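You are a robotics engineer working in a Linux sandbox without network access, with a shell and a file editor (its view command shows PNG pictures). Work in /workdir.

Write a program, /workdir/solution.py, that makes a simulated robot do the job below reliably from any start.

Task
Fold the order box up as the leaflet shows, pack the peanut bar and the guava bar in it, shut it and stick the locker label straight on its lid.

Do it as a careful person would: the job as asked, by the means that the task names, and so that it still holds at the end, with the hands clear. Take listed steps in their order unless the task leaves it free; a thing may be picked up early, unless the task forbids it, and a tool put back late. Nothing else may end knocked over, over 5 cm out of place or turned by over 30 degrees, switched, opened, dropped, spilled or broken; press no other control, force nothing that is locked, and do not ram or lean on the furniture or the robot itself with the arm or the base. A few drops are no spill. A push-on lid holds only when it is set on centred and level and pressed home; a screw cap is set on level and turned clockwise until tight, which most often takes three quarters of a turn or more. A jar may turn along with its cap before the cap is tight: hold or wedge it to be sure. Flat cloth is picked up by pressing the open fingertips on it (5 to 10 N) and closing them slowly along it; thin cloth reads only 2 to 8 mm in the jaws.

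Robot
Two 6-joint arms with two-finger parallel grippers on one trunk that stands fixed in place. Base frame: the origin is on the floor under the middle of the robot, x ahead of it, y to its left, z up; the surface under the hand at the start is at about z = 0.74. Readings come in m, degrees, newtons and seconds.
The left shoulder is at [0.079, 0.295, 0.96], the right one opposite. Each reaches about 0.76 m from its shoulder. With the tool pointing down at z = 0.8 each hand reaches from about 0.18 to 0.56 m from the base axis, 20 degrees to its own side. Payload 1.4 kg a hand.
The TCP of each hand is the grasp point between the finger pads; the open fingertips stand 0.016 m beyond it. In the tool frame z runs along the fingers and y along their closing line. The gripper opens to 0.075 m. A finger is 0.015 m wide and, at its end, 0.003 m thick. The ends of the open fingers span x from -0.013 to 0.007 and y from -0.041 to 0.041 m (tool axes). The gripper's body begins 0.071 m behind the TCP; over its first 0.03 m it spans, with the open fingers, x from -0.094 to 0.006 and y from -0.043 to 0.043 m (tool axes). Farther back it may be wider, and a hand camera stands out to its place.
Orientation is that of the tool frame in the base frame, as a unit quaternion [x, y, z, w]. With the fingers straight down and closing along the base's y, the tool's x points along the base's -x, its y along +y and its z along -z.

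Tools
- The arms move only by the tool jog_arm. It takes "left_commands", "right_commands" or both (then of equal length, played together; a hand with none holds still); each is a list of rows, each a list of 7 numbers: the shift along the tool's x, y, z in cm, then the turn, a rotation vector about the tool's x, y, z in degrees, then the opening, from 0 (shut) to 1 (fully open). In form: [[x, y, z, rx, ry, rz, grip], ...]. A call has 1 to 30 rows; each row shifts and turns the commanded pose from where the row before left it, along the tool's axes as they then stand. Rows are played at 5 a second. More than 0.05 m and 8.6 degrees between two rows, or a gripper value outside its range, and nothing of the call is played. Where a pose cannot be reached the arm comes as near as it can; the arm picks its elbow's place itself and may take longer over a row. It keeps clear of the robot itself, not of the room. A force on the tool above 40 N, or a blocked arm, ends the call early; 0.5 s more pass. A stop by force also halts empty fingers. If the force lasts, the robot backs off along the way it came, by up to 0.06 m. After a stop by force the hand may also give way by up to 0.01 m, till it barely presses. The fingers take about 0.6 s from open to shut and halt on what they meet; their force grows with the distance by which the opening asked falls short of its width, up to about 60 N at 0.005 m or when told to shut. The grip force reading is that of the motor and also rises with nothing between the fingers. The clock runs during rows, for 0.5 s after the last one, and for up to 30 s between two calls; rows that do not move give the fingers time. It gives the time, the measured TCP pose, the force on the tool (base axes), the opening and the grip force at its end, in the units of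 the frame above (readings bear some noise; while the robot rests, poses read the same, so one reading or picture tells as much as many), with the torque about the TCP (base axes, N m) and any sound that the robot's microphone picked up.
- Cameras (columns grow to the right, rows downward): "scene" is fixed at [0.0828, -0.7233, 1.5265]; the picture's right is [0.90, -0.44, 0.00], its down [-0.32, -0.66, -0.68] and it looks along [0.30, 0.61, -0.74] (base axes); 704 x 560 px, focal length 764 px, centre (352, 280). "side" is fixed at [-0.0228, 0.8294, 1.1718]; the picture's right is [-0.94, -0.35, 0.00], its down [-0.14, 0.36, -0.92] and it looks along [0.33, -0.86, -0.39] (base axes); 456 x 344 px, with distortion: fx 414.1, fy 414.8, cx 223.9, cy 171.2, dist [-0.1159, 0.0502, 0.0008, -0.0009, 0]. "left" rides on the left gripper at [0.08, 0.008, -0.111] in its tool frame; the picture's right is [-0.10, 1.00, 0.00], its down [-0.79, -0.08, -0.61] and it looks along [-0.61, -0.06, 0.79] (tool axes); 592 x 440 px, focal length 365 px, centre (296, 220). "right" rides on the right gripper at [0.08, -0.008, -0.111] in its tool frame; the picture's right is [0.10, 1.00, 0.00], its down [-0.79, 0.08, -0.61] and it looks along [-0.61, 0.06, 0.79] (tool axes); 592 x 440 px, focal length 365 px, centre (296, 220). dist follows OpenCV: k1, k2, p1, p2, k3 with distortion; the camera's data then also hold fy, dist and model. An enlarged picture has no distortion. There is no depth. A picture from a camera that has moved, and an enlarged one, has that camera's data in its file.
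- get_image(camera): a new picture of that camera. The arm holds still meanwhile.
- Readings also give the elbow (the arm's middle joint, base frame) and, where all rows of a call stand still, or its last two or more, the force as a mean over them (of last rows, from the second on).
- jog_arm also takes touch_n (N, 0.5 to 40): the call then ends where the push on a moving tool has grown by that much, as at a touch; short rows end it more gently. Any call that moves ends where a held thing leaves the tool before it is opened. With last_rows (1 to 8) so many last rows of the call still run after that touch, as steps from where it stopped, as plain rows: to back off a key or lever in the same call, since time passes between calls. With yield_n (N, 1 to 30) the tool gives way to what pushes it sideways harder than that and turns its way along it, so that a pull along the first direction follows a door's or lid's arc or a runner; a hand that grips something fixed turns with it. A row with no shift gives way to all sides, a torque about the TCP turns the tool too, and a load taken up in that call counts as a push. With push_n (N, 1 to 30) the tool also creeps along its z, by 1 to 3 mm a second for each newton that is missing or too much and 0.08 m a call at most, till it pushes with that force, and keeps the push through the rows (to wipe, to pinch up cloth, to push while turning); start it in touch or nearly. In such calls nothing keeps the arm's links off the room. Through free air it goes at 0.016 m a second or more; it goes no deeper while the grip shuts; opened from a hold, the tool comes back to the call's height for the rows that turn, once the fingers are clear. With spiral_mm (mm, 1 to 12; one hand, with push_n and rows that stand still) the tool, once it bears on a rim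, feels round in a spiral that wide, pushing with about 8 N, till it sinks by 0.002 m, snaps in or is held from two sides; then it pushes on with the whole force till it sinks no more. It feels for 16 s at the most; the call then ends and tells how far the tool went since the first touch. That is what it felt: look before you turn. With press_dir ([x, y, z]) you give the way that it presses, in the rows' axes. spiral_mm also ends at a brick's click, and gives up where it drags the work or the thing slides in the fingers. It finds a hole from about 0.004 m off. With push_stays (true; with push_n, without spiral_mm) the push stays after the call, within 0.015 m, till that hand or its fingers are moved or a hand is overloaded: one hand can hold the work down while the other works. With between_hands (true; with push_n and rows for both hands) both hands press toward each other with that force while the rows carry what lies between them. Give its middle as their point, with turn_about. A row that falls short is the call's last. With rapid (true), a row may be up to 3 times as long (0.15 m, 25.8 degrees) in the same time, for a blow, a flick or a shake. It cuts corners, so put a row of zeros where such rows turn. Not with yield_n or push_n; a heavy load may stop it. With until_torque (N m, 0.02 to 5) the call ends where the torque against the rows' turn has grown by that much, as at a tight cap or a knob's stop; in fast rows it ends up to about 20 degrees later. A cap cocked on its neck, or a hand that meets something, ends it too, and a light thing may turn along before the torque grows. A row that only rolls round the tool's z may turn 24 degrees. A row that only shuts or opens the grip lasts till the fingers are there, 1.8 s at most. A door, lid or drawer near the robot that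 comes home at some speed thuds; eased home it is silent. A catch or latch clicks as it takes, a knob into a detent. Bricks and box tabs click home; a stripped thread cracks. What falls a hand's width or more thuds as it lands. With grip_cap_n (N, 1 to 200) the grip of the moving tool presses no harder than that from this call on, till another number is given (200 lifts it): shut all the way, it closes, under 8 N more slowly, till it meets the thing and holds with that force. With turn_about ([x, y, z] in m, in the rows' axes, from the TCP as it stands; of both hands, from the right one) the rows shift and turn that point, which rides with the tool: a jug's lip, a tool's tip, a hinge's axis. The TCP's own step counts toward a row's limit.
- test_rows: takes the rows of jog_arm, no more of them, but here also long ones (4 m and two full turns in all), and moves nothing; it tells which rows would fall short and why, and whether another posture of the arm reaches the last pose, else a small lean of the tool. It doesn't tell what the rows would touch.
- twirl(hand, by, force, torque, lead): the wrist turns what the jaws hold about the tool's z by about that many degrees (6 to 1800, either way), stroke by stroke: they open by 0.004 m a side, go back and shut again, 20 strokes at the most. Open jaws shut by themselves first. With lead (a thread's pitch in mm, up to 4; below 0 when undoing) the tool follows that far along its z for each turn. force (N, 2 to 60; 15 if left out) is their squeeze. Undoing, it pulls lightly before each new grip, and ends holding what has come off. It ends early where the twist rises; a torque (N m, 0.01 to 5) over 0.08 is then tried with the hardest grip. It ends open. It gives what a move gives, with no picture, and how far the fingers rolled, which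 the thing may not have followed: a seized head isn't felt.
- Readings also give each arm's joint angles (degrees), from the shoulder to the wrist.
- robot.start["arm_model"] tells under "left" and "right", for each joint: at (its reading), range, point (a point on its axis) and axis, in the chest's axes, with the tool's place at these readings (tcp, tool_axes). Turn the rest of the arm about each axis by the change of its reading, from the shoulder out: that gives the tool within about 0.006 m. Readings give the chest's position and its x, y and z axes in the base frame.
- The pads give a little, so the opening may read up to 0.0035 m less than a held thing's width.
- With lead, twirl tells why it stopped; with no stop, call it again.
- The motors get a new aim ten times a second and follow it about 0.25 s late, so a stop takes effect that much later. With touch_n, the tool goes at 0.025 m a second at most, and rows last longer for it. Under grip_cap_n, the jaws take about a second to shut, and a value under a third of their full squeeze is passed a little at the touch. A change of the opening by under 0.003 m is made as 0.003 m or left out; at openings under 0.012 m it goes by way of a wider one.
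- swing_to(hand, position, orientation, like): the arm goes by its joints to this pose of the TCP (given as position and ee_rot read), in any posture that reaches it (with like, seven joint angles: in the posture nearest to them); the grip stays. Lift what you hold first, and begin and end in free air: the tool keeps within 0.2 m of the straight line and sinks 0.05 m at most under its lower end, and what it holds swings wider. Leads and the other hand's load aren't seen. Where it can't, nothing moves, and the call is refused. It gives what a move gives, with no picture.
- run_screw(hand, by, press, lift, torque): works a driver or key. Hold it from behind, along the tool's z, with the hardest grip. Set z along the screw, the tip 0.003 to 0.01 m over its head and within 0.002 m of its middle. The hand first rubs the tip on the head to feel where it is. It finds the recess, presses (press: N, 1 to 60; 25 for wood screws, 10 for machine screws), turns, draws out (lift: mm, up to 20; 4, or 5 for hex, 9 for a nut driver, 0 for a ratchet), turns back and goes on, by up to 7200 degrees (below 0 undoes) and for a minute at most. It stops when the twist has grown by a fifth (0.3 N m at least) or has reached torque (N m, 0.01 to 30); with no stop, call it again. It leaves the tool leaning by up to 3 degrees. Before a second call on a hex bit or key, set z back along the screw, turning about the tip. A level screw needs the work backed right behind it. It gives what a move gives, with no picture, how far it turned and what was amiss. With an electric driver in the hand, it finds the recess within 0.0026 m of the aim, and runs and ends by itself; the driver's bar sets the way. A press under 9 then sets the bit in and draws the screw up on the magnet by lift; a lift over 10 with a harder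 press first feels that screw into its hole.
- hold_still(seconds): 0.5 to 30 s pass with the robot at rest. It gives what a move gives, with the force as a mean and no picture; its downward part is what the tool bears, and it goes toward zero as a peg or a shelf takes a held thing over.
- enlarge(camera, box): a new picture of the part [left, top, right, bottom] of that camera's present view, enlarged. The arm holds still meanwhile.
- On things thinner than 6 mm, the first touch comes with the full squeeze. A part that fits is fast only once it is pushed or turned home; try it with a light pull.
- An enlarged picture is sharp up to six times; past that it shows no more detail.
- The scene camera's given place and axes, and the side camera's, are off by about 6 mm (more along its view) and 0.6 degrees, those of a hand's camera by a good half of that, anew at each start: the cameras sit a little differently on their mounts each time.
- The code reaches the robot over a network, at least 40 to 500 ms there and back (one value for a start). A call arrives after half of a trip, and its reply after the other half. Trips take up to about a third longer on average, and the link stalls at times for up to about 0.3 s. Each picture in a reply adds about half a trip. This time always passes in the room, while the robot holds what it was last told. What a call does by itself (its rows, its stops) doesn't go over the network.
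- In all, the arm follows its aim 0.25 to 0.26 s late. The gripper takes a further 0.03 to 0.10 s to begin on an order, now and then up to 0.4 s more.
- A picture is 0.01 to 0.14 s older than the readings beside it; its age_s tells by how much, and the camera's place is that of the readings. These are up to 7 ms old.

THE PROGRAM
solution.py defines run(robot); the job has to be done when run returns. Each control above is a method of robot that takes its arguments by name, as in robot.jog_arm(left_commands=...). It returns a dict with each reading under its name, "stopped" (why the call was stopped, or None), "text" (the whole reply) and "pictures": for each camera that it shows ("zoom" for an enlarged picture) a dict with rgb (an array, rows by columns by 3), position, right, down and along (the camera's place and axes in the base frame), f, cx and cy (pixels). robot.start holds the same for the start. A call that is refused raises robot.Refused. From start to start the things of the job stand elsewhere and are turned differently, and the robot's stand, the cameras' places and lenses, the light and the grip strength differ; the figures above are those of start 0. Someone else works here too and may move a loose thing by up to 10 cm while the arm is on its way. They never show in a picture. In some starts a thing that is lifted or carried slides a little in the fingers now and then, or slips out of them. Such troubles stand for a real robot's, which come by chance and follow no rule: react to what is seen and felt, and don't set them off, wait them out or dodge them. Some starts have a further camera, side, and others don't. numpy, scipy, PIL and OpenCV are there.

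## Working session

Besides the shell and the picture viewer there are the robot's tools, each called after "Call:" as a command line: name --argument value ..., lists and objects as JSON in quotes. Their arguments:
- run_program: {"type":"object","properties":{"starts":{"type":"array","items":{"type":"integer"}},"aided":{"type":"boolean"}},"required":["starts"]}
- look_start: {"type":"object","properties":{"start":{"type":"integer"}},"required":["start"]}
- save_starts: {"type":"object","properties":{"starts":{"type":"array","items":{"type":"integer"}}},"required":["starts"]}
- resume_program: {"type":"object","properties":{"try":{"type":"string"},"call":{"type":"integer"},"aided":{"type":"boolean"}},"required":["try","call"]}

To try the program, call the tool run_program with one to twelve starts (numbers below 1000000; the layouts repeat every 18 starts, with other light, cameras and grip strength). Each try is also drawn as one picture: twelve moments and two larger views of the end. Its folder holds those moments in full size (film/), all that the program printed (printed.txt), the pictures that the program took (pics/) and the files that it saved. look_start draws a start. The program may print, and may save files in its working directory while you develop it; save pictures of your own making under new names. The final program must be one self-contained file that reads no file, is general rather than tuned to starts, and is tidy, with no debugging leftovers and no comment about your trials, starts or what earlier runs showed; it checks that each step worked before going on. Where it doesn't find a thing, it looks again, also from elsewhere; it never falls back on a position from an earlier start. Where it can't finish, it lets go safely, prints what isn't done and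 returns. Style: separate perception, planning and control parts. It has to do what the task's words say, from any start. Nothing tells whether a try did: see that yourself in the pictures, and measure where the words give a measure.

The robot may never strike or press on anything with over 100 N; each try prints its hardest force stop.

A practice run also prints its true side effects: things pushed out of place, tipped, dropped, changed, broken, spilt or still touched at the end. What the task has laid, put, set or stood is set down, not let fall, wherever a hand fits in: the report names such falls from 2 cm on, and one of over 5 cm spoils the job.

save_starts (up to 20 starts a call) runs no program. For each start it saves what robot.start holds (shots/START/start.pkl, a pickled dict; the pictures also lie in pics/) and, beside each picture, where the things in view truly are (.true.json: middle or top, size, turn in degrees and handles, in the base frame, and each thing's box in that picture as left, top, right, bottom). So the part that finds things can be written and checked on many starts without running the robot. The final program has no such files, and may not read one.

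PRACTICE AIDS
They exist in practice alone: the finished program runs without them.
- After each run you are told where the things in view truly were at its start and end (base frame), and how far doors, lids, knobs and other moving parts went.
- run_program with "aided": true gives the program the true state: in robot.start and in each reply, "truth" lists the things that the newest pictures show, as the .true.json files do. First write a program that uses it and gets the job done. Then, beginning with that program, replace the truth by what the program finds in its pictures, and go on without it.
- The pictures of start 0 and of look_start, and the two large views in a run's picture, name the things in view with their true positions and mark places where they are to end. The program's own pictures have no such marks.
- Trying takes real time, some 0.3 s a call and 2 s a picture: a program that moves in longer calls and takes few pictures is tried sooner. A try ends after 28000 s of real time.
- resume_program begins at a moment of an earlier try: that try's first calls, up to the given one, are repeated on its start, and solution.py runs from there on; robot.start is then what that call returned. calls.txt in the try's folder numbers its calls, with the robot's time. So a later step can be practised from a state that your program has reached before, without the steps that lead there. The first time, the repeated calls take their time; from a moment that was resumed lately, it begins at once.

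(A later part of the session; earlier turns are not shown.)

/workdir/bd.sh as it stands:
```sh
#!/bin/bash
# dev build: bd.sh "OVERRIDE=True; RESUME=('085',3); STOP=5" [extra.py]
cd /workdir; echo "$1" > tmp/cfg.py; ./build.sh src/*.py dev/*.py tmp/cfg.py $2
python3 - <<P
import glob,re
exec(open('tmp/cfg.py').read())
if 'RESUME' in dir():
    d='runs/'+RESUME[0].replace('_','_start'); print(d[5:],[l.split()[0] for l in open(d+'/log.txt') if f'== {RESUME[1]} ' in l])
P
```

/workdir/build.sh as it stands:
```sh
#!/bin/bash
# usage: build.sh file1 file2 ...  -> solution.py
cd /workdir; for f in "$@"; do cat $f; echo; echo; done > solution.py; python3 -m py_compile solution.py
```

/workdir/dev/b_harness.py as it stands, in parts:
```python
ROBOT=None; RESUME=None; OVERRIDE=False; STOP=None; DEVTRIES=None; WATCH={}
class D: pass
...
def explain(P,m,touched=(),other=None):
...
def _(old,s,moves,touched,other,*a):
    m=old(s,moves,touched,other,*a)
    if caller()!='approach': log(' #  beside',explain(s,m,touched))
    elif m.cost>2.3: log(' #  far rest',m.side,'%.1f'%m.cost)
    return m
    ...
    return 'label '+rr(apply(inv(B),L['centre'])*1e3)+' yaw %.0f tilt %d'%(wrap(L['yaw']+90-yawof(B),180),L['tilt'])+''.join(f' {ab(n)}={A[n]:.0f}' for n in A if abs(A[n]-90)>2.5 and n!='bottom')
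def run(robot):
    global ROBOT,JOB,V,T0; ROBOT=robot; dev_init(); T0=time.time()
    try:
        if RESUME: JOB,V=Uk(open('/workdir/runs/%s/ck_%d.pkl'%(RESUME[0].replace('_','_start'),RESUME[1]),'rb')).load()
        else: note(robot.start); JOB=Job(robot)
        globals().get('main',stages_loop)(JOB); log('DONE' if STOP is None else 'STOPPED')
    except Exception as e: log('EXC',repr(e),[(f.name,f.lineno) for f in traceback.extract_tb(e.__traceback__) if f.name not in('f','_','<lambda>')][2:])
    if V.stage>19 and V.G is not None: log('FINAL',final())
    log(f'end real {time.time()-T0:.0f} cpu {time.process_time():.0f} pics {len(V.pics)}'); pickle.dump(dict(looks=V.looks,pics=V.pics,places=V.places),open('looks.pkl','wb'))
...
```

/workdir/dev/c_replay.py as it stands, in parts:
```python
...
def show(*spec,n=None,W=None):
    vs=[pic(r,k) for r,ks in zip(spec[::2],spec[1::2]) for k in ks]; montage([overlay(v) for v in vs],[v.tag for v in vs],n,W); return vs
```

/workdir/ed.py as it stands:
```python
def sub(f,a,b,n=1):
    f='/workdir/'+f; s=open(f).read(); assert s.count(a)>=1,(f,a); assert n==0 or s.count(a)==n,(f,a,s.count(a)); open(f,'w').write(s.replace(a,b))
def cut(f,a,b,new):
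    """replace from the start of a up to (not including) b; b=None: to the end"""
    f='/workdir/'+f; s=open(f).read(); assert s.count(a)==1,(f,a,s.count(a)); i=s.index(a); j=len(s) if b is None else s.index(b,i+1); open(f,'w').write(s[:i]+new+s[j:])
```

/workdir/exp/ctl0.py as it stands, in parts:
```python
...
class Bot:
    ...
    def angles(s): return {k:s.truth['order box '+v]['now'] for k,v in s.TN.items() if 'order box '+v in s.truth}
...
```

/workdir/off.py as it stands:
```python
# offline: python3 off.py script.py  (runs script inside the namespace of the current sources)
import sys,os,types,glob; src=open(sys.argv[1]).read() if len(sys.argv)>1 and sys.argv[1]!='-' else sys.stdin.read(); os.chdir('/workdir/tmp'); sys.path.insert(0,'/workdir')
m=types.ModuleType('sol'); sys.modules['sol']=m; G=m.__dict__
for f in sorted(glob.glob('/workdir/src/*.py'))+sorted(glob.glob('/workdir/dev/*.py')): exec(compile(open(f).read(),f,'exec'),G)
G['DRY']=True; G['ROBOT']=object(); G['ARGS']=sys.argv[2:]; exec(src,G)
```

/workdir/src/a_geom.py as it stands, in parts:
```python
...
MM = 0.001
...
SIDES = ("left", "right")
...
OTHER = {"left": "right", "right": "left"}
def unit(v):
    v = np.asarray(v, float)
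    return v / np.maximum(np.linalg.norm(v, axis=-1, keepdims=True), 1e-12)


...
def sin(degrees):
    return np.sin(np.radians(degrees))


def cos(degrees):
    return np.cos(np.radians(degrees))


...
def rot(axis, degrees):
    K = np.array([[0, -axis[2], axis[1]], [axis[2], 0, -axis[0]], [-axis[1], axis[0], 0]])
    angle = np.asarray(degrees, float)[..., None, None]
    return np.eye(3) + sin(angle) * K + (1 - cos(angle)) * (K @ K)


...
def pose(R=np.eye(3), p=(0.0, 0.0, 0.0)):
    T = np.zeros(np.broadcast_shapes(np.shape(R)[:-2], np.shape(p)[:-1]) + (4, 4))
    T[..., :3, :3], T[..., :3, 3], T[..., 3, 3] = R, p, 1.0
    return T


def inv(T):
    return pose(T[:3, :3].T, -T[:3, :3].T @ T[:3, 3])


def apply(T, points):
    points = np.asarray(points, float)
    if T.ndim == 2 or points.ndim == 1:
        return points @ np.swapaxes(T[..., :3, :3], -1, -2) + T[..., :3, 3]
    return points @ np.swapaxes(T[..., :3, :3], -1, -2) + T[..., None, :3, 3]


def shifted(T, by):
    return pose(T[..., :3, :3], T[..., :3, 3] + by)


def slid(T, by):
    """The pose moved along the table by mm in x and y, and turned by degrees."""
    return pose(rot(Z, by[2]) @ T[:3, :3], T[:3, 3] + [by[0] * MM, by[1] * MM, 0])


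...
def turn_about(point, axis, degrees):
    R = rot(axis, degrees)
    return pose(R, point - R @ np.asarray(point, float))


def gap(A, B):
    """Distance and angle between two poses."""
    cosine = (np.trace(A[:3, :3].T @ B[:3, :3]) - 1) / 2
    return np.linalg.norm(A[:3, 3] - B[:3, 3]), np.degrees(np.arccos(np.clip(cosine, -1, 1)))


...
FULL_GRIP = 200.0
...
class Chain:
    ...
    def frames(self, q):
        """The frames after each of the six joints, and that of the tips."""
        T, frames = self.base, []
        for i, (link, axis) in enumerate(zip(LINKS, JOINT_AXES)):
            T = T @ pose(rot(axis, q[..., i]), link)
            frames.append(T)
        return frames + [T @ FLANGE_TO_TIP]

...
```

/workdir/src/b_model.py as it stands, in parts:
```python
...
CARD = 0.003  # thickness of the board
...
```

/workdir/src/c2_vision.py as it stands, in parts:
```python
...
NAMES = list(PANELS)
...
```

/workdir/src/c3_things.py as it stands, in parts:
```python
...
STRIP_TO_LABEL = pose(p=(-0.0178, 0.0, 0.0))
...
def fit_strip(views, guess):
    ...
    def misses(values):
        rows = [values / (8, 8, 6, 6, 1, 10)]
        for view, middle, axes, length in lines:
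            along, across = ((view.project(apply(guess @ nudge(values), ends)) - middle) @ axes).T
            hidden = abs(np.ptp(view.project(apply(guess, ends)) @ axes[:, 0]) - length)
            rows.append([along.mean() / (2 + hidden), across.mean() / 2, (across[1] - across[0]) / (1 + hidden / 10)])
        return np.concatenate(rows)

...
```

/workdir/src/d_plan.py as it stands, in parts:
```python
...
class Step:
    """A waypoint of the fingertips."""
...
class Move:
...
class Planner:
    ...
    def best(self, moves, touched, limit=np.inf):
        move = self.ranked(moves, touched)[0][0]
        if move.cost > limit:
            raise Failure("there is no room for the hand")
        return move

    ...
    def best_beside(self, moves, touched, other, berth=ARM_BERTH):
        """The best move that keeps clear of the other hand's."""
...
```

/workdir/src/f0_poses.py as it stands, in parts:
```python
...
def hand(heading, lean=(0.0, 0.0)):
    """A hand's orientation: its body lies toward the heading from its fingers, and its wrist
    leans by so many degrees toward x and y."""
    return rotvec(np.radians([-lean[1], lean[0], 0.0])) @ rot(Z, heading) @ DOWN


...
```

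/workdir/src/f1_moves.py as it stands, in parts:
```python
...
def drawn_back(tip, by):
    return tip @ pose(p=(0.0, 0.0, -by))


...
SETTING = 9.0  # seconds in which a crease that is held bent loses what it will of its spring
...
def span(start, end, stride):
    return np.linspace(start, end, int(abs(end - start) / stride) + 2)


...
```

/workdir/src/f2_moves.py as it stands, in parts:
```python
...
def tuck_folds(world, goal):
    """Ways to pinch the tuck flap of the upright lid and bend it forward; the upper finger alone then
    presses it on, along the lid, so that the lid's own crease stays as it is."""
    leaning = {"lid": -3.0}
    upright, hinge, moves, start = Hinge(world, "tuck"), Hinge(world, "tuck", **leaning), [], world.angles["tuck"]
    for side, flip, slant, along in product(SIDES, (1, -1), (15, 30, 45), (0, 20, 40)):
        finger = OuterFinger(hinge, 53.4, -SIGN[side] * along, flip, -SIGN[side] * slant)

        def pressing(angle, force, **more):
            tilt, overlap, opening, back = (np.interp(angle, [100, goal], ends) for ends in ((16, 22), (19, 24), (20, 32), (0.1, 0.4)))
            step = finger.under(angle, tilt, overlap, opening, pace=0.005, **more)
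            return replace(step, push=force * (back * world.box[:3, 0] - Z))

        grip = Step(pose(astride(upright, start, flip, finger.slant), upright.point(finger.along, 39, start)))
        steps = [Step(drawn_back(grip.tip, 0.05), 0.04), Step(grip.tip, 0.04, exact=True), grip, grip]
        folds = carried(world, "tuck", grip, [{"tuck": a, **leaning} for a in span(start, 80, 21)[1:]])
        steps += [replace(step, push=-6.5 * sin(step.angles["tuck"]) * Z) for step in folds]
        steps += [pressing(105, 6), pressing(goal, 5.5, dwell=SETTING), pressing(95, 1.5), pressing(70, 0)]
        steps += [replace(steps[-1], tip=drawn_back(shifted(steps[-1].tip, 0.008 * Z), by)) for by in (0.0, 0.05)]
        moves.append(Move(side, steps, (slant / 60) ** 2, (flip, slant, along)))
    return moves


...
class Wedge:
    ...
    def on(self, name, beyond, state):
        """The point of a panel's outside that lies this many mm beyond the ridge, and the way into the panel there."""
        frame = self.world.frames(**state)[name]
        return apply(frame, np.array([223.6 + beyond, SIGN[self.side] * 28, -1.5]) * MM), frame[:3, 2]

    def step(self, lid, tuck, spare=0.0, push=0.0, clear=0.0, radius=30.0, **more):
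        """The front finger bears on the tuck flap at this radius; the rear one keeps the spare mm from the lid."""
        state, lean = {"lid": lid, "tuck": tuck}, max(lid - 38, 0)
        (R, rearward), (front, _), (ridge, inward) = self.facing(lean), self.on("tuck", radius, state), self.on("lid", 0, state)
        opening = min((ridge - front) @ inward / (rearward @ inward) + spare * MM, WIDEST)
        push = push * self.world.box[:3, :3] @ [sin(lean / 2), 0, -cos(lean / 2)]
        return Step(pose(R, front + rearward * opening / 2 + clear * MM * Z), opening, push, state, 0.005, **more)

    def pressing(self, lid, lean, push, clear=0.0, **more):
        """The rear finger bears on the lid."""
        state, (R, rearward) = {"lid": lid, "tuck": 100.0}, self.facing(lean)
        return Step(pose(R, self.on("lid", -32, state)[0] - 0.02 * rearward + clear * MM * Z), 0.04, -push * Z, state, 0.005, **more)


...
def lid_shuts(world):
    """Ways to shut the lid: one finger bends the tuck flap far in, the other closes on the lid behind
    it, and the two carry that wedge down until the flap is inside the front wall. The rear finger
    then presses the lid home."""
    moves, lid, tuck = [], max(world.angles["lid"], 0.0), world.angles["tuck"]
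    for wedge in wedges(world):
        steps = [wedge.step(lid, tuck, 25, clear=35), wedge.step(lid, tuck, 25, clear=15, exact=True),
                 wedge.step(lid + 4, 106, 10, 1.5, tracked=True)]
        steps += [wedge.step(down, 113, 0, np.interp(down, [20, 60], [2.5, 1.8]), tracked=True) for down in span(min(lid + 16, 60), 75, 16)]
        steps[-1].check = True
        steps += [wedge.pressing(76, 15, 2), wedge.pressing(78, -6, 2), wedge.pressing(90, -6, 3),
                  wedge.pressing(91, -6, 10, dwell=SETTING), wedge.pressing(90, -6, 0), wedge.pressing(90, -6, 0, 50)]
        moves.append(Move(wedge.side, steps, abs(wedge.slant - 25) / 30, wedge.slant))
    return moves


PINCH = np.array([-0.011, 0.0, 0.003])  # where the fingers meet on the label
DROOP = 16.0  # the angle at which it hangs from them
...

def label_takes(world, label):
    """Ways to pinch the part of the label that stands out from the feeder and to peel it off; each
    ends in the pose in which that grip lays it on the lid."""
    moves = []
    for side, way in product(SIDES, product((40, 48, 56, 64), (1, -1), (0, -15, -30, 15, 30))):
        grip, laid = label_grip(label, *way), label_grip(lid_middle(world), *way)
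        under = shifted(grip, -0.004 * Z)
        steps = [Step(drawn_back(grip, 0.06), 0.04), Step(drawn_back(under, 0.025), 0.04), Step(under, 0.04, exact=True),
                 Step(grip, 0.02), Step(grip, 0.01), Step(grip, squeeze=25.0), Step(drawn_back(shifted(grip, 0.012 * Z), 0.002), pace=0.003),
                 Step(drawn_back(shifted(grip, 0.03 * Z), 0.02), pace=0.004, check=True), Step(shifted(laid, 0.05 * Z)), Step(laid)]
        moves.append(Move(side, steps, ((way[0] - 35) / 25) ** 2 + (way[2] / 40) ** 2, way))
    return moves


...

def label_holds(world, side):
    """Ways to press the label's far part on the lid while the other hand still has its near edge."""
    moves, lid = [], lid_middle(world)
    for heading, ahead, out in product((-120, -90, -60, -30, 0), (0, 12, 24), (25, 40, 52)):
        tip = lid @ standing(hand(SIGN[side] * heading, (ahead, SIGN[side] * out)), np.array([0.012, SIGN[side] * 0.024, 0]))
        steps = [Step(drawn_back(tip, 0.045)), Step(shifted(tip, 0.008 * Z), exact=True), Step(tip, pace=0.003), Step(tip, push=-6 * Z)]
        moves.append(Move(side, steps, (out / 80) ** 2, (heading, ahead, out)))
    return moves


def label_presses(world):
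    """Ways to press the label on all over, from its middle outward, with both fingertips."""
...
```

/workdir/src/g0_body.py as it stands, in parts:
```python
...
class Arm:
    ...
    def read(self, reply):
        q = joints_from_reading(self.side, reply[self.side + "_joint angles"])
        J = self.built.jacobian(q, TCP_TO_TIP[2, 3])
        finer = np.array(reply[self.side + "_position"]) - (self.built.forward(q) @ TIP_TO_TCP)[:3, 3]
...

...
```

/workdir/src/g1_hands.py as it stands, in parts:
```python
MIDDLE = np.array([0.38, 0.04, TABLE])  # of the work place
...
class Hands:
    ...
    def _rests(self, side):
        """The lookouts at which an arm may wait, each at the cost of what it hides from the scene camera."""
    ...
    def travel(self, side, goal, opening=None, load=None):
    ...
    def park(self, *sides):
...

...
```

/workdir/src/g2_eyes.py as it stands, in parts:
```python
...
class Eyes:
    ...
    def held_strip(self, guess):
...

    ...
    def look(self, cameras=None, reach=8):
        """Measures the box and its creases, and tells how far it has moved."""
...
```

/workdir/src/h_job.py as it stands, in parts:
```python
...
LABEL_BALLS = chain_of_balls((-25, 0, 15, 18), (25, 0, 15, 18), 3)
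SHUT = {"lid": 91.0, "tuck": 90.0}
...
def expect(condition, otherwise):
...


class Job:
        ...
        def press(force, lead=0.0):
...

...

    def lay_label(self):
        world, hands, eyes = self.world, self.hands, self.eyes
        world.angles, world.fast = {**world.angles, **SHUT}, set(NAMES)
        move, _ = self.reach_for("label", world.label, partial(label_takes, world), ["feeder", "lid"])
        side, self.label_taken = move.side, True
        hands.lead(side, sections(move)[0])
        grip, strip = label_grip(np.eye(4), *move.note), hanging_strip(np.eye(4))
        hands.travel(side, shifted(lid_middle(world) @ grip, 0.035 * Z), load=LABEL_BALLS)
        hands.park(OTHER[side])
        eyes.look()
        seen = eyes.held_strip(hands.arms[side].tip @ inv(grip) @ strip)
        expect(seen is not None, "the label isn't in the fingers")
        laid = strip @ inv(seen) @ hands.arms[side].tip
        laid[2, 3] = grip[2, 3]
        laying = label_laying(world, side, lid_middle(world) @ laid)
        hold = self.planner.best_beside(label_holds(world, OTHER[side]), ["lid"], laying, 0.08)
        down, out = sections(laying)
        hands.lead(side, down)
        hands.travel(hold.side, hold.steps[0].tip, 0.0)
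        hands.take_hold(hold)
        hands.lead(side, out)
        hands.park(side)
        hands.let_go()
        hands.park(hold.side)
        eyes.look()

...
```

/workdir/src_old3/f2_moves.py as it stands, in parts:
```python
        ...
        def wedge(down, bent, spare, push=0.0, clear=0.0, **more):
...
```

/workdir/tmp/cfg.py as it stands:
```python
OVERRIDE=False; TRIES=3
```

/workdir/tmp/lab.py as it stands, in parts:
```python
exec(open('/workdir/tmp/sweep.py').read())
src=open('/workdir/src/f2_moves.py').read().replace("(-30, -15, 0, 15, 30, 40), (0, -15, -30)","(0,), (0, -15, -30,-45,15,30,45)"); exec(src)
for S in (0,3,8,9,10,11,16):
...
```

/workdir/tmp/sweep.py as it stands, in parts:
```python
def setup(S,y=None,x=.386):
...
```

```bash
cd /workdir
python3 sm.py 090 20 20 | sed 's/\[20\]; //; s/label_takes //g; s/DONE.*//; s/tip/T/g' | cut -c1-620
```

```text
S1: yaw 0; #61 R c0.0; spot right label 449,-232,-0.5 E-4.1,2.1,-1.0 z0; in L0,-0,1 y0 t0 T-14,3,5 o20.1; pinch L3,3,1 y4 t18 T-14,4,6 o0.0; lift L3,3,1 y4 t18 T-15,3,16 o0.0; off L3,3,1 y4 t18 T-29,3,46 o0.0; box 268,158,-8.7; held true 73,-338,-14 yaw 4.1 tilt 18 seen None; **20@83 EXC; FINAL label 244,-357,74 yaw 13 tilt 18 back=-0 lid=-0 tuck=-0 lfe=-0 lbe=0 lw=0 rbe=0 rw=0 ro=-0 rt=0 ri=0; 120s real 182 cpu 8 pics 55
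S12: yaw 0; #56 R c0.0; spot right label 567,-233,19.4 E1.5,-1.1,0.3 z2; in L1,-0,3 y0 t0 T-8,-3,6 o20.4; pinch L4,-1,6 y-1 t6 T-9,-3,6 o0.3; lift L1,-1,13 y-1 t26 T-10,-2,19 o0.3; off L-13,-1,43 y-1 t26 T-23,-1,50 o0.3; box 407,139,11.5; held true -1,-2,-3 yaw -0.6 tilt 42 seen -5,-0,-6 yaw/roll-1.1,0.2; 
S18: yaw 15; #66 R c1.3; spot right label 274,-396,15.3 E0.7,-0.7,-0.8 z2; in L-0,0,3 y0 t0 T-10,-0,7 o19.7; pinch L1,-0,7 y-1 t1 T-11,1,8 o0.3; lift L2,-2,17 y0 t10 T-12,-1,20 o0.3; off L-9,-12,47 y-1 t13 T-21,-11,50 o0.3; held true 2,-2,-4 yaw 1.0 tilt 28 seen 1,2,-7 yaw/roll1.8,0.5; 
S21: yaw 30; #56 R c0.2; spot right label 468,-290,39.4 E-0.1,-3.5,1.3 z0; in L-0,0,0 y0 t0 T-15,-1,2 o20.0; pinch L2,-1,6 y0 t6 T-15,-1,8 o0.3; lift L3,-6,11 y0 t25 T-13,-6,18 o0.3; off L-12,-11,37 y0 t34 T-27,-9,47 o0.3; box 371,89,-17.6; held true 2,-5,-8 yaw -2.3 tilt 41 seen -2,1,-7 yaw/roll-1.7,-2.7; 
S24: yaw 0; #63 L c0.0; spot left label 398,-268,-36.5 E2.6,-1.1,1.7 z5; in L-0,0,3 y0 t0 T-8,2,9 o19.9; pinch L1,-4,7 y0 t8 T-10,-1,13 o0.2; lift L2,-5,11 y0 t23 T-10,-2,21 o0.2; off L-13,-5,38 y0 t42 T-23,-2,52 o0.2; box 381,68,8.8; held true 2,-1,-8 yaw -2.0 tilt 43 seen -4,1,-6 yaw/roll-0.9,-0.0; 
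S25: yaw 0; #58 R c0.0; spot right label 569,-360,-29.3 E-0.4,0.7,-0.4 z1; in L0,0,2 y0 t0 T-10,1,6 o19.9; pinch L1,0,6 y1 t1 T-11,1,6 o0.0; lift L1,0,12 y1 t24 T-11,1,20 o0.0; off L-15,3,39 y1 t34 T-26,2,49 o0.0; box 378,-113,-14.6; held true 0,-0,-5 yaw 1.8 tilt 38 seen -2,-1,-8 yaw/roll0.4,3.2; 
S26: yaw 0; #61 R c0.6 margin8; spot right label 452,-334,20.3 E-0.8,0.4,0.2 z2; in L0,-0,0 y0 t0 T-12,1,4 o20.1; pinch L1,-3,4 y-4 t30 T-10,1,10 o0.8; lift L-11,-1,11 y-23 t11 T-12,2,18 o0.0; off L-28,4,37 y-35 t31 T-24,5,50 o0.0; box 259,41,-6.9; held true -10,-0,-2 yaw -36.3 tilt 33 seen -8,4,-7 yaw/roll-30.0,2.6; 
S27: yaw 0; #59 R c0.4 margin8; spot right label 356,-361,-17.6 E-2.8,0.4,-0.8 z2; in L0,-0,1 y0 t0 T-13,-0,6 o20.0; pinch L1,-1,6 y0 t1 T-14,-1,7 o0.3; lift L-0,1,10 y0 t22 T-15,0,18 o0.3; off L-13,8,38 y1 t33 T-26,6,49 o0.3; box 282,71,10.2; held true 1,3,-5 yaw 1.0 tilt 41 seen 1,5,-3 yaw/roll0.3,0.1; 
S28: yaw 30; #80 R c0.2; spot right label 385,-284,30.9 E0.7,-0.9,1.3 z2; in L0,0,1 y0 t0 T-10,1,2 o20.0; pinch L1,1,5 y0 t1 T-11,2,4 o0.4; lift L0,-4,15 y0 t18 T-11,-3,19 o0.4; off L-14,-9,42 y-1 t23 T-25,-8,47 o0.4; box 333,117,4.5; held true 2,-2,-0 yaw -2.7 tilt 30 seen 0,1,-4 yaw/roll-1.6,-2.9; 
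S29: yaw 0; #56 L c0.7; spot left label 358,-267,12.7 E-0.2,-0.6,0.7 z-1; in L0,0,1 y0 t0 T-11,-2,4 o20.0; pinch L-0,-1,7 y0 t9 T-13,-3,7 o0.1; lift L-1,-2,15 y0 t39 T-14,-3,23 o0.1; off L-16,11,36 y0 t42 T-27,9,45 o0.1; box 430,83,-33.9; held true -1,5,-6 yaw 0.1 tilt 43 seen -5,5,-4 yaw/roll-0.0,0.7; 
S33: yaw 0; #53 R c0.0; spot right label 602,-268,-2.2 E-0.7,-1.2,0.0 z1; in L0,-0,1 y0 t0 T-9,-2,5 o20.2; pinch L1,-1,6 y0 t4 T-11,-3,7 o0.2; lift L3,0,18 y0 t7 T-9,-2,21 o0.2; off L-16,0,39 y0 t18 T-27,-1,45 o0.2; box 450,81,-7.3; held true 1,0,-3 yaw -0.6 tilt 25 seen 0,-1,-6 yaw/roll2.1,-1.7; 
S34: yaw 30; #60 R c0.1; spot right label 481,-343,39.2 E1.2,1.0,-0.3 z1; in L-0,0,2 y0 t0 T-9,0,3 o20.5; pinch L1,1,5 y0 t1 T-10,-0,3 o0.3; lift L-0,0,12 y0 t26 T-11,-1,15 o0.3; off L-16,-1,41 y-1 t29 T-25,-2,46 o0.3; box 253,20,26.5; held true -0,1,-2 yaw -0.2 tilt 30 seen -2,0,-2 yaw/roll-0.6,-2.0; 
```

```bash
cd /workdir && grep -E " in L| pinch L" runs/090_start33/log.txt runs/090_start1/log.txt | cut -c1-60; python3 off.py <<'E'
P=pickle.load(open('/workdir/runs/090_start33/looks.pkl','rb'))['pics']; print([(p[0],p[1]) for p in P if p[0]>54])
v=show('090_33',(60,66,59),'090_1',(70,),n=4,W=400)
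E
```

```text
runs/090_start33/log.txt:59 68s     in L0,-0,1 y0 t0 tip-9,-
runs/090_start33/log.txt:62 71s     pinch L1,-1,6 y0 t4 tip-
runs/090_start1/log.txt:67 105s     in L0,-0,1 y0 t0 tip-14,
runs/090_start1/log.txt:70 110s     pinch L3,3,1 y4 t18 tip-
[(55, 'right'), (58, 'scene'), (59, 'right'), (62, 'scene'), (64, 'scene'), (66, 'scene'), (68, 'scene'), (69, 'side'), (70, 'left'), (71, 'right'), (72, 'scene'), (73, 'side'), (74, 'left'), (75, 'right')]
```

View /workdir/tmp/m.png

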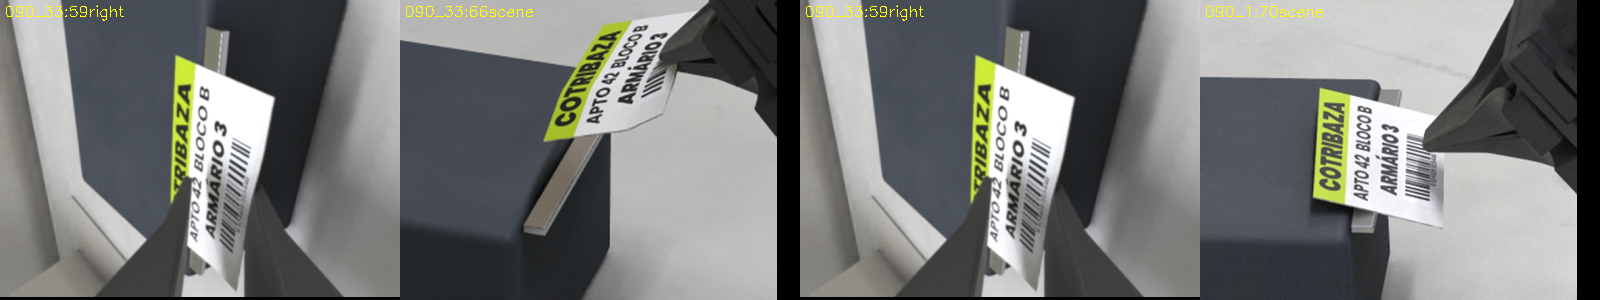

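```bash
cd /workdir && python3 - <<'E'
from ed import *
f='src/f2_moves.py'
cut(f,'PINCH = np','def label_holds','''PINCH = np.array([-0.009, 0.0, 0.0])  # where the fingers meet on the label
HANGING_STRIP = turn_about(PINCH, Y, 30) @ inv(STRIP_TO_LABEL)  # and about where its coloured strip then droops to


def label_grip(angle, flip, slant):
    """In the label's frame, the tip pose that pinches its near edge by the faces, with the hand raised by the angle."""
    return pose(rot(Y, angle - 90) @ hand(-90 * flip, (0, slant)), PINCH)


def lid_middle(world):
    return pose(world.box[:3, :3], apply(world.frames()["lid"], [0.1689, 0, -CARD / 2]))


def on_lower_finger(tip, opening, **more):
    """The step at which the lower of the two open fingers is where the shut ones are in this pose."""
    return Step(shifted(tip, opening / 2 * tip[:3, 1] * np.sign(tip[2, 1])), opening, **more)


def label_takes(world, label):
    """Ways to get a finger under the part of the label that stands out from the feeder, to pinch it
    and to peel it off; each ends in the pose in which that grip lays it on the lid."""
    moves = []
    for side, way in product(SIDES, product((40, 48, 56), (1, -1), (0, -15, -30, 15, 30))):
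        grip, wide = label_grip(*way), 29 / cos(way[0])

        def at(x, z, opening=0.0, **more):
            return on_lower_finger(label @ shifted(grip, np.array([x, 0, z]) * MM), opening * MM, **more)

        steps = [at(-35, 25, wide), at(-26, -19, wide), at(0, -19, wide, exact=True), at(0, -9, wide * 0.55, pace=0.004),
                 at(0, -4, 10, pace=0.003), at(0, -4, 10), at(1, -1, 0), at(1, -1, squeeze=25.0), at(0, 14, pace=0.003),
                 at(-10, 45, pace=0.004, check=True), Step(shifted(lid_middle(world) @ grip, 0.05 * Z)), Step(lid_middle(world) @ grip)]
        moves.append(Move(side, steps, ((way[0] - 35) / 18) ** 2 + (way[2] / 30) ** 2, way))
    return moves


def label_laying(world, side, held):
    """The steps that lay down a label whose strip has this pose in the hand: its far edge comes first, and the
    rest is turned down about that. Then those that draw the lower finger out from under it."""
    lid, tip = lid_middle(world), pose(HANGING_STRIP[:3, :3]) @ inv(held)
    (x, y, z), R = tip[:3, 3], tip[:3, :3]
    length, droop = np.hypot(x, z) + 0.005, np.degrees(np.arctan2(z, -x))
    arc = [lid @ pose(R, (0.023 - length * cos(angle), y, length * sin(angle))) for angle in np.linspace(droop, 5, 4)]
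    out = shifted(arc[-1], -0.028 * unit(arc[-1][:3, 2] * [1, 1, 0] + lid[:3, 0]))
    return Move(side, [Step(shifted(arc[0], 0.025 * Z)), Step(shifted(arc[0], 0.012 * Z), exact=True),
                       *(Step(tip, pace=0.003) for tip in arc), Step(arc[-1], push=-2 * Z, check=True),
                       on_lower_finger(arc[-1], 0.01), on_lower_finger(arc[-1], 0.01, squeeze=FULL_GRIP),
                       on_lower_finger(out, 0.01, pace=0.003), on_lower_finger(drawn_back(out, 0.03), 0.01)])


''')
f='src/h_job.py'
cut(f,'        grip, strip = label_grip','        hold = self.planner.best_beside(label_holds','''        laying = label_laying(world, side, self.bring_label(side, inv(label_grip(*move.note)) @ HANGING_STRIP))
''')
sub(f,'''    def lay_label(self):''','''    def bring_label(self, side, held):
        """Takes the label over the lid and tells the pose of its strip in the hand, which is expected to be as given."""
        for _ in range(3):
            self.hands.travel(side, label_laying(self.world, side, held).steps[0].tip, load=LABEL_BALLS)
            self.hands.park(OTHER[side])
            tip = self.hands.arms[side].tip
            seen = self.eyes.held_strip(tip @ held)
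            expect(seen is not None, "the label isn't in the fingers")
            held, turn = inv(tip) @ seen, gap(seen, tip @ held)[1]
            if turn < 7:
                break
        self.eyes.look()
        return held

    def lay_label(self):''')
sub('src/c3_things.py',"(8, 8, 6, 6, 1, 10)","(8, 8, 6, 4, 1, 10)")
sub('dev/b_harness.py',"if V.stage>19 and","if V.stage>19 and SHUT and")
E
python3 off.py <<'E'
exec(open('/workdir/tmp/sweep.py').read())
for S in range(18):
    j=setup(S); w=j.world; w.angles.update({n:90. for n in NAMES if n!='bottom'}); yaw=min((0, 15, 30, 45, -15, -30), key=j.label_cost); w.box=slid(w.box,(0,0,yaw))
    m=j.planner.best(label_takes(w,w.label),['feeder','lid']); L=label_laying(w,m.side,inv(label_grip(*m.note))@HANGING_STRIP); h=j.planner.best_beside(label_holds(w,OTHER[m.side]),['lid'],L,.08)
    print(S,yaw,explain(j.planner,m,['feeder','lid']),'|',explain(j.planner,h,['lid'],L),end='; ')
E
./bd.sh "OVERRIDE=True; TRIES=2; RESUME=('088_7',16); WATCH={16:dict(names=['lid','tuck'],min=12,r=.1),19:dict(names=['lid','tuck'],min=5,r=.1)}"
```

```text
0 15 R (56, 1, -30) c2.6  margin8 | L (-30, 24, 25) c0.1 ; 1 0 R (40, -1, 0) c0.1  | L (-60, 12, 25) c0.1 ; 2 0 R (40, -1, 0) c0.1  | L (-30, 12, 25) c0.1 ; 3 30 R (40, 1, 0) c0.1  | L (-30, 24, 25) c0.1 ; 4 0 R (40, -1, 0) c0.1  | L (-30, 12, 25) c0.1 ; 5 0 R (40, -1, 0) c0.1  | L (-30, 12, 25) c0.1 ; 6 0 L (40, 1, 0) c0.1  | R (-30, 12, 25) c0.1 ; 7 0 R (40, -1, 0) c0.1  | L (-30, 12, 25) c0.1 ; 8 0 R (40, -1, 15) c0.5  | L (-60, 12, 40) c0.2 ; 9 0 R (40, -1, 15) c0.6  margin7 | L (-60, 12, 40) c0.2 ; 10 30 R (40, 1, 0) c0.3  margin7 | L (-30, 24, 25) c0.1 ; 11 30 R (40, 1, -15) c0.4  | L (-30, 24, 25) c0.1 ; 12 0 R (40, -1, 0) c0.1  | L (-30, 12, 25) c0.1 ; 13 0 R (40, -1, 0) c0.1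  | L (-30, 12, 25) c0.1 ; 14 0 R (40, -1, 0) c0.1  | L (-30, 12, 25) c0.1 ; 15 0 R (40, -1, 0) c0.1  | L (-30, 12, 25) c0.1 ; 16 30 R (40, 1, 0) c0.1  | L (-30, 24, 25) c0.1 ; 17 0 R (40, -1, 0) c0.1  | L (-60, 12, 25) c0.1 ; 088_start7 ['573']
```

Call:
resume_program --try "088_start7" --call 573 --aided true

```text
start 7: the program ran to its end; ended at 959 s after 0 calls; force stops 0; side effects: none; picture: runs/091_start7/film.png
truly, at the start (base frame, m): order box middle [0.375, -0.113, 0.741], turned -105.0 degrees; peanut bar middle [0.368, 0.25, 0.748], turned 167.0 degrees; order box inside top [0.379, -0.114, 0.743], turned -105.0 degrees; guava bar middle [0.535, 0.125, 0.748], turned -66.0 degrees; locker label middle [0.565, -0.361, 0.815], turned -119.0 degrees; order box right outer wall middle [0.344, -0.231, 0.741], turned to -0.0 degrees (shut 90.0, open 0.0); order box right wall top middle [0.335, -0.263, 0.741], turned to 0.0 degrees (shut 90.0, open 0.0); order box right front ear middle [0.264, -0.203, 0.741], turned to -0.0 degrees (shut 90.0, open 0.0); order box right inner wall middle [0.327, -0.294, 0.741], turned to 0.0 degrees (shut 90.0, open 0.0); order box right back ear middle [0.427, -0.246, 0.741], turned to 0.0 degrees (shut 90.0, open 0.0); order box front wall middle [0.292, -0.091, 0.741], turned to 0.0 degrees (shut 90.0, open 0.0); order box back wall middle [0.458, -0.135, 0.741], turned to -0.0 degrees (shut 90.0, open 0.0); order box left front ear middle [0.323, 0.019, 0.741], turned to -0.0 degrees (shut 90.0, open 0.0); order box right lid wing middle [0.513, -0.256, 0.741], turned to 0.0 degrees (shut 90.0, open 0.0); order box left outer wall middle [0.406, 0.005, 0.741], turned to -0.0 degrees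 (shut 90.0, open 0.0); order box left wall top middle [0.414, 0.037, 0.741], turned to 0.0 degrees (shut 90.0, open 0.0)
truly, at the end (base frame, m): order box middle [0.387, 0.025, 0.741], turned -90.0 degrees; peanut bar middle [0.391, -0.005, 0.751], turned 91.0 degrees; order box inside top [0.391, 0.025, 0.743], turned -90.0 degrees; guava bar middle [0.385, 0.057, 0.751], turned -90.0 degrees; locker label middle [0.565, -0.361, 0.815], turned -119.0 degrees; order box lid middle [0.445, 0.025, 0.854], turned to -0.4 degrees (shut 90.0, open 0.0); order box left wall top middle [0.387, 0.115, 0.799], turned to 93.6 degrees (shut 90.0, open 0.0); order box front wall middle [0.33, 0.025, 0.77], turned to 89.4 degrees (shut 90.0, open 0.0); order box left inner wall middle [0.387, 0.112, 0.771], turned to 85.7 degrees (shut 90.0, open 0.0); order box left front ear middle [0.355, 0.115, 0.769], turned to 89.5 degrees (shut 90.0, open 0.0); order box left outer wall middle [0.387, 0.119, 0.771], turned to 89.5 degrees (shut 90.0, open 0.0); order box back wall middle [0.444, 0.025, 0.771], turned to 89.4 degrees (shut 90.0, open 0.0); order box left lid wing middle [0.445, 0.128, 0.855], turned to 0.4 degrees (shut 90.0, open 0.0); order box left back ear middle [0.419, 0.115, 0.769], turned to 89.5 degrees (shut 90.0, open 0.0); order box tuck flap middle [0.446, 0.025, 0.935], turned to 0.3 degrees (shut 90.0, open 0.0); order box right wall top middle [0.387, -0.065, 0.799], turned to 90.8 degrees (shut 90.0, open 0.0)
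truly, parts that move: order box right outer wall turns from 90 (shut) to 0 (open) degrees: -0 at the start, -0 to 90.5 on the way, 89.5 at the end; order box right wall top turns from 90 (shut) to 0 (open) degrees: 0 at the start, -0.1 to 97 on the way, 90.8 at the end; order box right front ear turns from 90 (shut) to 0 (open) degrees: -0 at the start, -69.1 to 153.6 on the way, 89.5 at the end; order box right inner wall turns from 90 (shut) to 0 (open) degrees: 0 at the start, 0 to 108.1 on the way, 88.5 at the end; order box right back ear turns from 90 (shut) to 0 (open) degrees: 0 at the start, -15.2 to 158.7 on the way, 89.5 at the end; order box front wall turns from 90 (shut) to 0 (open) degrees: 0 at the start, 0 to 158 on the way, 89.4 at the end; order box back wall turns from 90 (shut) to 0 (open) degrees: -0 at the start, -0 to 143.6 on the way, 89.4 at the end; order box left front ear turns from 90 (shut) to 0 (open) degrees: -0 at the start, -69.1 to 158.3 on the way, 89.5 at the end
```

```bash
cd /workdir && cut -d' ' -f1,3- runs/091*/log.txt | tr -s ' ' | cut -c1-150
```

```text
573 == 16 tuck flap (real 0 cpu 1)
573 # tuck_folds R (1, 45, 0) c0.6 
573 EXC AttributeError("'numpy.nd' object has no attribute 'side'") [('attempt', 2346), ('fold_tuck', 2570), ('make', 2388), ('prepare', 2381), ('appr
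573 end real 0 cpu 1 pics 320
```

```bash
cd /workdir && python3 - <<'E'
from ed import *
sub('dev/b_harness.py',"""RESUME[1]),'rb')).load()
""","""RESUME[1]),'rb')).load(); refresh(JOB)
""")
sub('dev/b_harness.py',"def run(robot):","""def refresh(j):
    b=j.hands.body; b.robot=D(); b.robot.start={'pictures':j.eyes.first}; j.hands.rests={s:j.hands._rests(s) for s in SIDES}; b.robot=ROBOT; j.__dict__.setdefault('label_taken',False)
def run(robot):""")
E
./bd.sh "OVERRIDE=True; TRIES=2; RESUME=('088_7',16); WATCH={16:dict(names=['lid','tuck'],min=12,r=.1),19:dict(names=['lid','tuck'],min=5,r=.1)}"
```

```text
088_start7 ['573']
```

Call:
resume_program --try "088_start7" --call 573 --aided true

```text
start 7: the program ran to its end; ended at 1249 s after 232 calls; force stops 0; side effects: ob box lid is still touched; picture: runs/092_start7/film.png
truly, at the start (base frame, m): order box middle [0.375, -0.113, 0.741], turned -105.0 degrees; peanut bar middle [0.368, 0.25, 0.748], turned 167.0 degrees; order box inside top [0.379, -0.114, 0.743], turned -105.0 degrees; guava bar middle [0.535, 0.125, 0.748], turned -66.0 degrees; locker label middle [0.565, -0.361, 0.815], turned -119.0 degrees; order box right outer wall middle [0.344, -0.231, 0.741], turned to -0.0 degrees (shut 90.0, open 0.0); order box right wall top middle [0.335, -0.263, 0.741], turned to 0.0 degrees (shut 90.0, open 0.0); order box right front ear middle [0.264, -0.203, 0.741], turned to -0.0 degrees (shut 90.0, open 0.0); order box right inner wall middle [0.327, -0.294, 0.741], turned to 0.0 degrees (shut 90.0, open 0.0); order box right back ear middle [0.427, -0.246, 0.741], turned to 0.0 degrees (shut 90.0, open 0.0); order box front wall middle [0.292, -0.091, 0.741],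 turned to 0.0 degrees (shut 90.0, open 0.0); order box back wall middle [0.458, -0.135, 0.741], turned to -0.0 degrees (shut 90.0, open 0.0); order box left front ear middle [0.323, 0.019, 0.741], turned to -0.0 degrees (shut 90.0, open 0.0); order box right lid wing middle [0.513, -0.256, 0.741], turned to 0.0 degrees (shut 90.0, open 0.0); order box left outer wall middle [0.406, 0.005, 0.741], turned to -0.0 degrees (shut 90.0, open 0.0); order box left wall top middle [0.414, 0.037, 0.741], turned to 0.0 degrees (shut 90.0, open 0.0)
truly, at the end (base frame, m): order box middle [0.388, 0.022, 0.741], turned -88.0 degrees; peanut bar middle [0.398, -0.009, 0.751], turned 93.0 degrees; order box inside top [0.392, 0.022, 0.743], turned -88.0 degrees; guava bar middle [0.391, 0.055, 0.751], turned -88.0 degrees; locker label middle [0.565, -0.361, 0.815], turned -119.0 degrees; order box tuck flap middle [0.338, 0.021, 0.814], turned to 103.5 degrees (shut 90.0, open 0.0); order box lid middle [0.392, 0.022, 0.82], turned to 67.2 degrees (shut 90.0, open 0.0); order box right lid wing middle [0.387, -0.058, 0.8], turned to 95.9 degrees (shut 90.0, open 0.0); order box right wall top middle [0.392, -0.068, 0.799], turned to 90.7 degrees (shut 90.0, open 0.0); order box front wall middle [0.332, 0.02, 0.77], turned to 89.4 degrees (shut 90.0, open 0.0); order box right inner wall middle [0.391, -0.064, 0.771], turned to 88.6 degrees (shut 90.0, open 0.0); order box right outer wall middle [0.392, -0.071, 0.771], turned to 89.5 degrees (shut 90.0, open 0.0); order box back wall middle [0.444, 0.024, 0.771], turned to 91.3 degrees (shut 90.0, open 0.0); order box left lid wing middle [0.381, 0.102, 0.8], turned to 96.5 degrees (shut 90.0, open 0.0); order box left wall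 top middle [0.385, 0.112, 0.799], turned to 93.5 degrees (shut 90.0, open 0.0); order box left inner wall middle [0.385, 0.109, 0.771], turned to 85.8 degrees (shut 90.0, open 0.0)
truly, parts that move: order box right outer wall turns from 90 (shut) to 0 (open) degrees: -0 at the start, -0 to 89.5 on the way, 89.5 at the end; order box right wall top turns from 90 (shut) to 0 (open) degrees: 0 at the start, 0 to 90.8 on the way, 90.7 at the end; order box right front ear turns from 90 (shut) to 0 (open) degrees: -0 at the start, -0 to 89.5 on the way, 89.5 at the end; order box right inner wall turns from 90 (shut) to 0 (open) degrees: 0 at the start, 0 to 88.6 on the way, 88.6 at the end; order box right back ear turns from 90 (shut) to 0 (open) degrees: 0 at the start, 0 to 89.5 on the way, 89.5 at the end; order box front wall turns from 90 (shut) to 0 (open) degrees: 0 at the start, 0 to 91 on the way, 89.4 at the end; order box back wall turns from 90 (shut) to 0 (open) degrees: -0 at the start, -0 to 91.3 on the way, 91.3 at the end; order box left front ear turns from 90 (shut) to 0 (open) degrees: -0 at the start, -0 to 89.5 on the way, 89.5 at the end
```

```bash
cd /workdir && cut -d' ' -f1,3- runs/092*/log.txt | tr -s ' ' | sed 's/ tip [^ ]*//; s/\.[0-9],/,/g; s/ t0$//' | cut -c1-130
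```

```text
573 == 16 tuck flap (real 0 cpu 1)
573 # tuck_folds R (1, 45, 0) c0.6 
578 look 0.88 box 388,23,0.3
580 0 lid=-0 tuck=0 e -3,3,-16 f -0,-3,4.0 o39 B0,-0,-0.3
584 1 lid=-0 tuck=0 e -0,-1,-1 f -0,-2,2.8 o39 B0,-0,-0.3
586 2 lid=-1 tuck=1 e -0,-0,-2 f -0,-0,0.5 o2 B1,-0,-0.4
588 3 lid=-1 tuck=1 e -0,-0,-2 f -0,-0,0.5 o2 B1,-0,-0.4
590 4 lid=2 tuck=13 e -11,-1,-1 f 1,0,-3.3 o2 B0,-0,-0.3
592 5 lid=3 tuck=35 e -8,-1,-1 f 2,2,-6.5 o2 B0,-0,-0.0 t2
594 6 lid=2 tuck=61 e 2,1,-2 f -6,-4,-3.0 o2 B1,2,-0.7 t5
596 7 lid=1 tuck=80 e -0,2,-2 f -0,0,-8.5 o2 B1,2,-0.9 t3
598 8 lid=-0 tuck=62 e -20,-16,-59 f -0,-0,-0.3 o22 B5,0,1.1
601 9 lid=-0 tuck=62 e -16,-18,-54 f -2,-1,1.3 o32 B5,0,1.1
603 10 lid=-0 tuck=62 e -9,0,-30 f -4,-3,1.8 o20 B5,-0,1.1
605 11 lid=-0 tuck=62 e -4,2,-17 f -4,-3,1.3 o20 B5,-0,1.1
607 12 lid=-0 tuck=59 e -3,2,-17 f -5,-4,2.0 o20 B5,-0,1.1
609 13 lid=-0 tuck=58 e -3,3,-15 f -6,-5,2.4 o20 B5,-0,1.1
613 look 0.88 box 394,24,1.8 tuck=58
613 # tuck_flattenings L 25 c0.2 
613 # far rest right 2.8
618 look 0.91 lid=-1 tuck=53
620 0 lid=-1 tuck=53 e 1,2,-0 f -0,-0,0.0 o50 B0,-1,-0.2
622 1 lid=-1 tuck=53 e -0,1,3 f 0,-0,-1.0 o50 B0,-0,-0.3
624 2 lid=1 tuck=82 e -7,3,-1 f 0,0,-1.3 o44 B0,-0,-0.3
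626 3 lid=2 tuck=110 e -8,2,-0 f 1,-1,-4.8 o32 B0,-1,-0.0
628 4 lid=2 tuck=129 e -4,2,2 f 1,0,1.4 o29 B0,-1,-0.0
630 5 lid=0 tuck=151 e -3,-1,-6 f 2,-3,-11.1 o26 B0,-0,-0.2
632 6 lid=-0 tuck=160 e -2,-1,-0 f 0,-0,-1.5 o18 B0,-1,-0.0
634 7 lid=1 tuck=172 e -6,-1,3 f 1,-0,-1.3 o8 B-0,-1,-0.0
636 8 lid=1 tuck=172 e -6,-1,3 f 1,-0,-1.4 o8 B-0,-1,-0.0
639 9 lid=1 tuck=172 e -6,-1,3 f 1,-0,-1.4 o8 B-0,-1,-0.0
641 10 lid=-2 tuck=163 e -6,-1,3 f 1,-0,-1.4 o16 B-0,-1,-0.0
643 11 lid=-1 tuck=104 e 1,2,4 f 0,-0,-1.5 o70 B-0,-1,0.0
645 12 lid=-1 tuck=104 e 2,-0,4 f 0,-0,-1.2 o70 B-0,-1,0.0
649 look 0.92 box 393,22,1.9 back=90 tuck=104
649 == 17 left wing (real 144 cpu 3)
649 # wing_folds L (0, 0) c1.7 | hold R 38 c0.0 
663 look 0.94 front=90
680 look 0.96 lw=97 rw=-3?
680 == 18 right wing (real 266 cpu 5)
680 # wing_folds R (0, 0) c1.6 | hold L 38 c0.0 
683 # far rest right 2.8
713 look 0.91 rw=98
713 == 19 shutting the lid (real 394 cpu 6)
713 # lid_shuts L 25 c1.3 front:1@7
716 # far rest right 2.8
723 0 lid=-1 tuck=104 e 8,-4,1 f -0,-0,0.1 o55 B-0,-0,-0.1
727 1 lid=-1 tuck=104 e 0,-1,3 f 0,-0,-0.6 o55 B-0,-0,-0.1
729 2 lid=2 tuck=112 e -2,1,-1 f 0,-0,-1.4 o40 B-0,-0,-0.2
731 3 lid=8 tuck=122 e 6,2,4 f 0,1,3.5 o31 B-0,-0,-0.1
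733 4 lid=13 tuck=129 e 11,0,8 f -0,1,3.2 o34 B-6,-1,0.8
735 5 lid=28 tuck=132 e 6,-2,9 f -0,0,1.8 o37 B-11,-2,1.1
737 6 lid=58 tuck=129 e -6,-5,1 f -2,1,2.3 o37 B-11,-2,1.1
739 7 lid=78 tuck=127 e -8,-5,-4 f 2,-0,-3.2 o38 B-10,-2,1.3
743 look 0.92 box 380,20,3.4 lid=78 tuck=127(!153)
745 0 lid=70 tuck=119 e 9,-3,4 f -1,0,-1.6 o41 B-0,-0,0.7
747 1 lid=63 tuck=117 e 23,-7,13 f -1,-1,-6.4 o41 B10,-5,1.1
749 2 lid=70 tuck=117 e 27,-8,24 f -0,-3,-12.7 o41 B10,-5,1.2 t3
752 3 lid=88 tuck=114 e 35,-7,15 f -2,-2,-13.8 o42 B12,-5,1.2 t12
754 4 lid=79 tuck=115 e 31,-7,19 f -2,-2,-6.2 o42 B11,-5,1.1 t6
756 5 lid=57 tuck=104 e 5,-1,1 f -0,-0,-0.6 o40 B6,-4,1.8
760 look 0.94 box 386,16,5.5 lid=57 tuck=104
768 # lid_shuts R 25 c1.4 front:0@4
774 0 lid=54 tuck=104 e -8,2,-18 f -1,-3,8.0 o66 B0,0,-0.0
778 1 lid=54 tuck=104 e -1,-0,-1 f -1,-2,4.2 o66 B0,0,-0.0
780 2 lid=62 tuck=104 e -9,2,-7 f 1,0,-2.1 o50 B0,0,-0.0
782 3 lid=66 tuck=114 e -5,3,-5 f 0,-0,-0.5 o38 B-0,0,-0.3
784 4 lid=78 tuck=120 e -1,5,-1 f 5,1,-7.0 o38 B0,0,-0.5
788 look 0.90 lid=78 tuck=120(!145) li=90?
790 0 lid=84 tuck=112 e 6,6,-9 f -5,-3,7.6 o41 B0,0,-0.9
792 1 lid=76 tuck=107 e 19,13,1 f -2,-1,0.6 o41 B13,8,-1.2
794 2 lid=83 tuck=108 e 18,14,8 f -2,-1,-3.1 o40 B13,8,-1.2
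797 3 lid=84 tuck=110 e 17,14,7 f -1,-0,-9.9 o40 B13,8,-1.2
799 4 lid=84 tuck=111 e 17,14,7 f -2,-1,-0.2 o40 B13,8,-0.9
801 5 lid=67 tuck=104 e -3,1,-13 f 0,-2,6.1 o39 B5,3,-3.2
805 look 0.90 box 390,20,2.1 lid=67 tuck=104(!109)
805 EXC Failure("it didn't hold") [('attempt', 2347), ('expect', 2300)]
805 end real 603 cpu 12 pics 432
```

```bash
cd /workdir && python3 - <<'E'
from ed import *
f='src/f2_moves.py'
sub(f,"def pressing(self, lid, lean, push, clear=0.0, **more):","def pressing(self, lid, push, lean=-4.0, opening=0.064, clear=0.0, **more):")
sub(f,'''self.on("lid", -32, state)[0] - 0.02 * rearward + clear * MM * Z), 0.04,''','''self.on("lid", -32, state)[0] - opening / 2 * rearward + clear * MM * Z), opening,''')
cut(f,"        steps = [wedge.step(lid, tuck, 25, clear=35), wedge.step","        moves.append(Move(wedge.side, steps, abs(wedge.slant - 25)",'''        at = partial(wedge.step, radius=25.0)
        steps = [at(lid, tuck, 25, clear=35), at(lid, tuck, 25, clear=15, exact=True), at(lid + 4, 106, 10, 1.5, tracked=True)]
        steps += [at(down, 114, 0, np.interp(down, [20, 60], [2.5, 1.8]), tracked=True) for down in span(min(lid + 16, 60), 71, 16)]
        steps[-1].check = True
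        steps += [wedge.pressing(74, 2, 18, 0.046), wedge.pressing(76, 2, 5), wedge.pressing(80, 2), wedge.pressing(90, 3),
                  wedge.pressing(91, 10, dwell=SETTING), wedge.pressing(90, 0), wedge.pressing(90, 0, clear=50)]
''')
sub(f,"def step(self, lid, tuck, spare=0.0, push=0.0, clear=0.0, radius=30.0, **more):","def step(self, lid, tuck, spare=0.0, push=0.0, clear=0.0, radius=30.0, **more):")
sub(f,"pressing(goal, 5.5, dwell=SETTING)","pressing(goal, 5.5, dwell=3.0)")
sub('src/h_job.py',"55","48",2)
sub('dev/b_harness.py',"elif m.cost>2.3:","elif np.linalg.norm((m.steps[0].tip[:3,3]-MIDDLE)[:2])>.4:")
E
grep -n '48' src/h_job.py; ./bd.sh "OVERRIDE=False; TRIES=2; RESUME=('092_7',19)"
```

```text
290:        if self.world.angles["tuck"] < 48:
292:            expect(self.world.angles["tuck"] >= 48, "the tuck flap sprang back")
092_start7 ['713']
```

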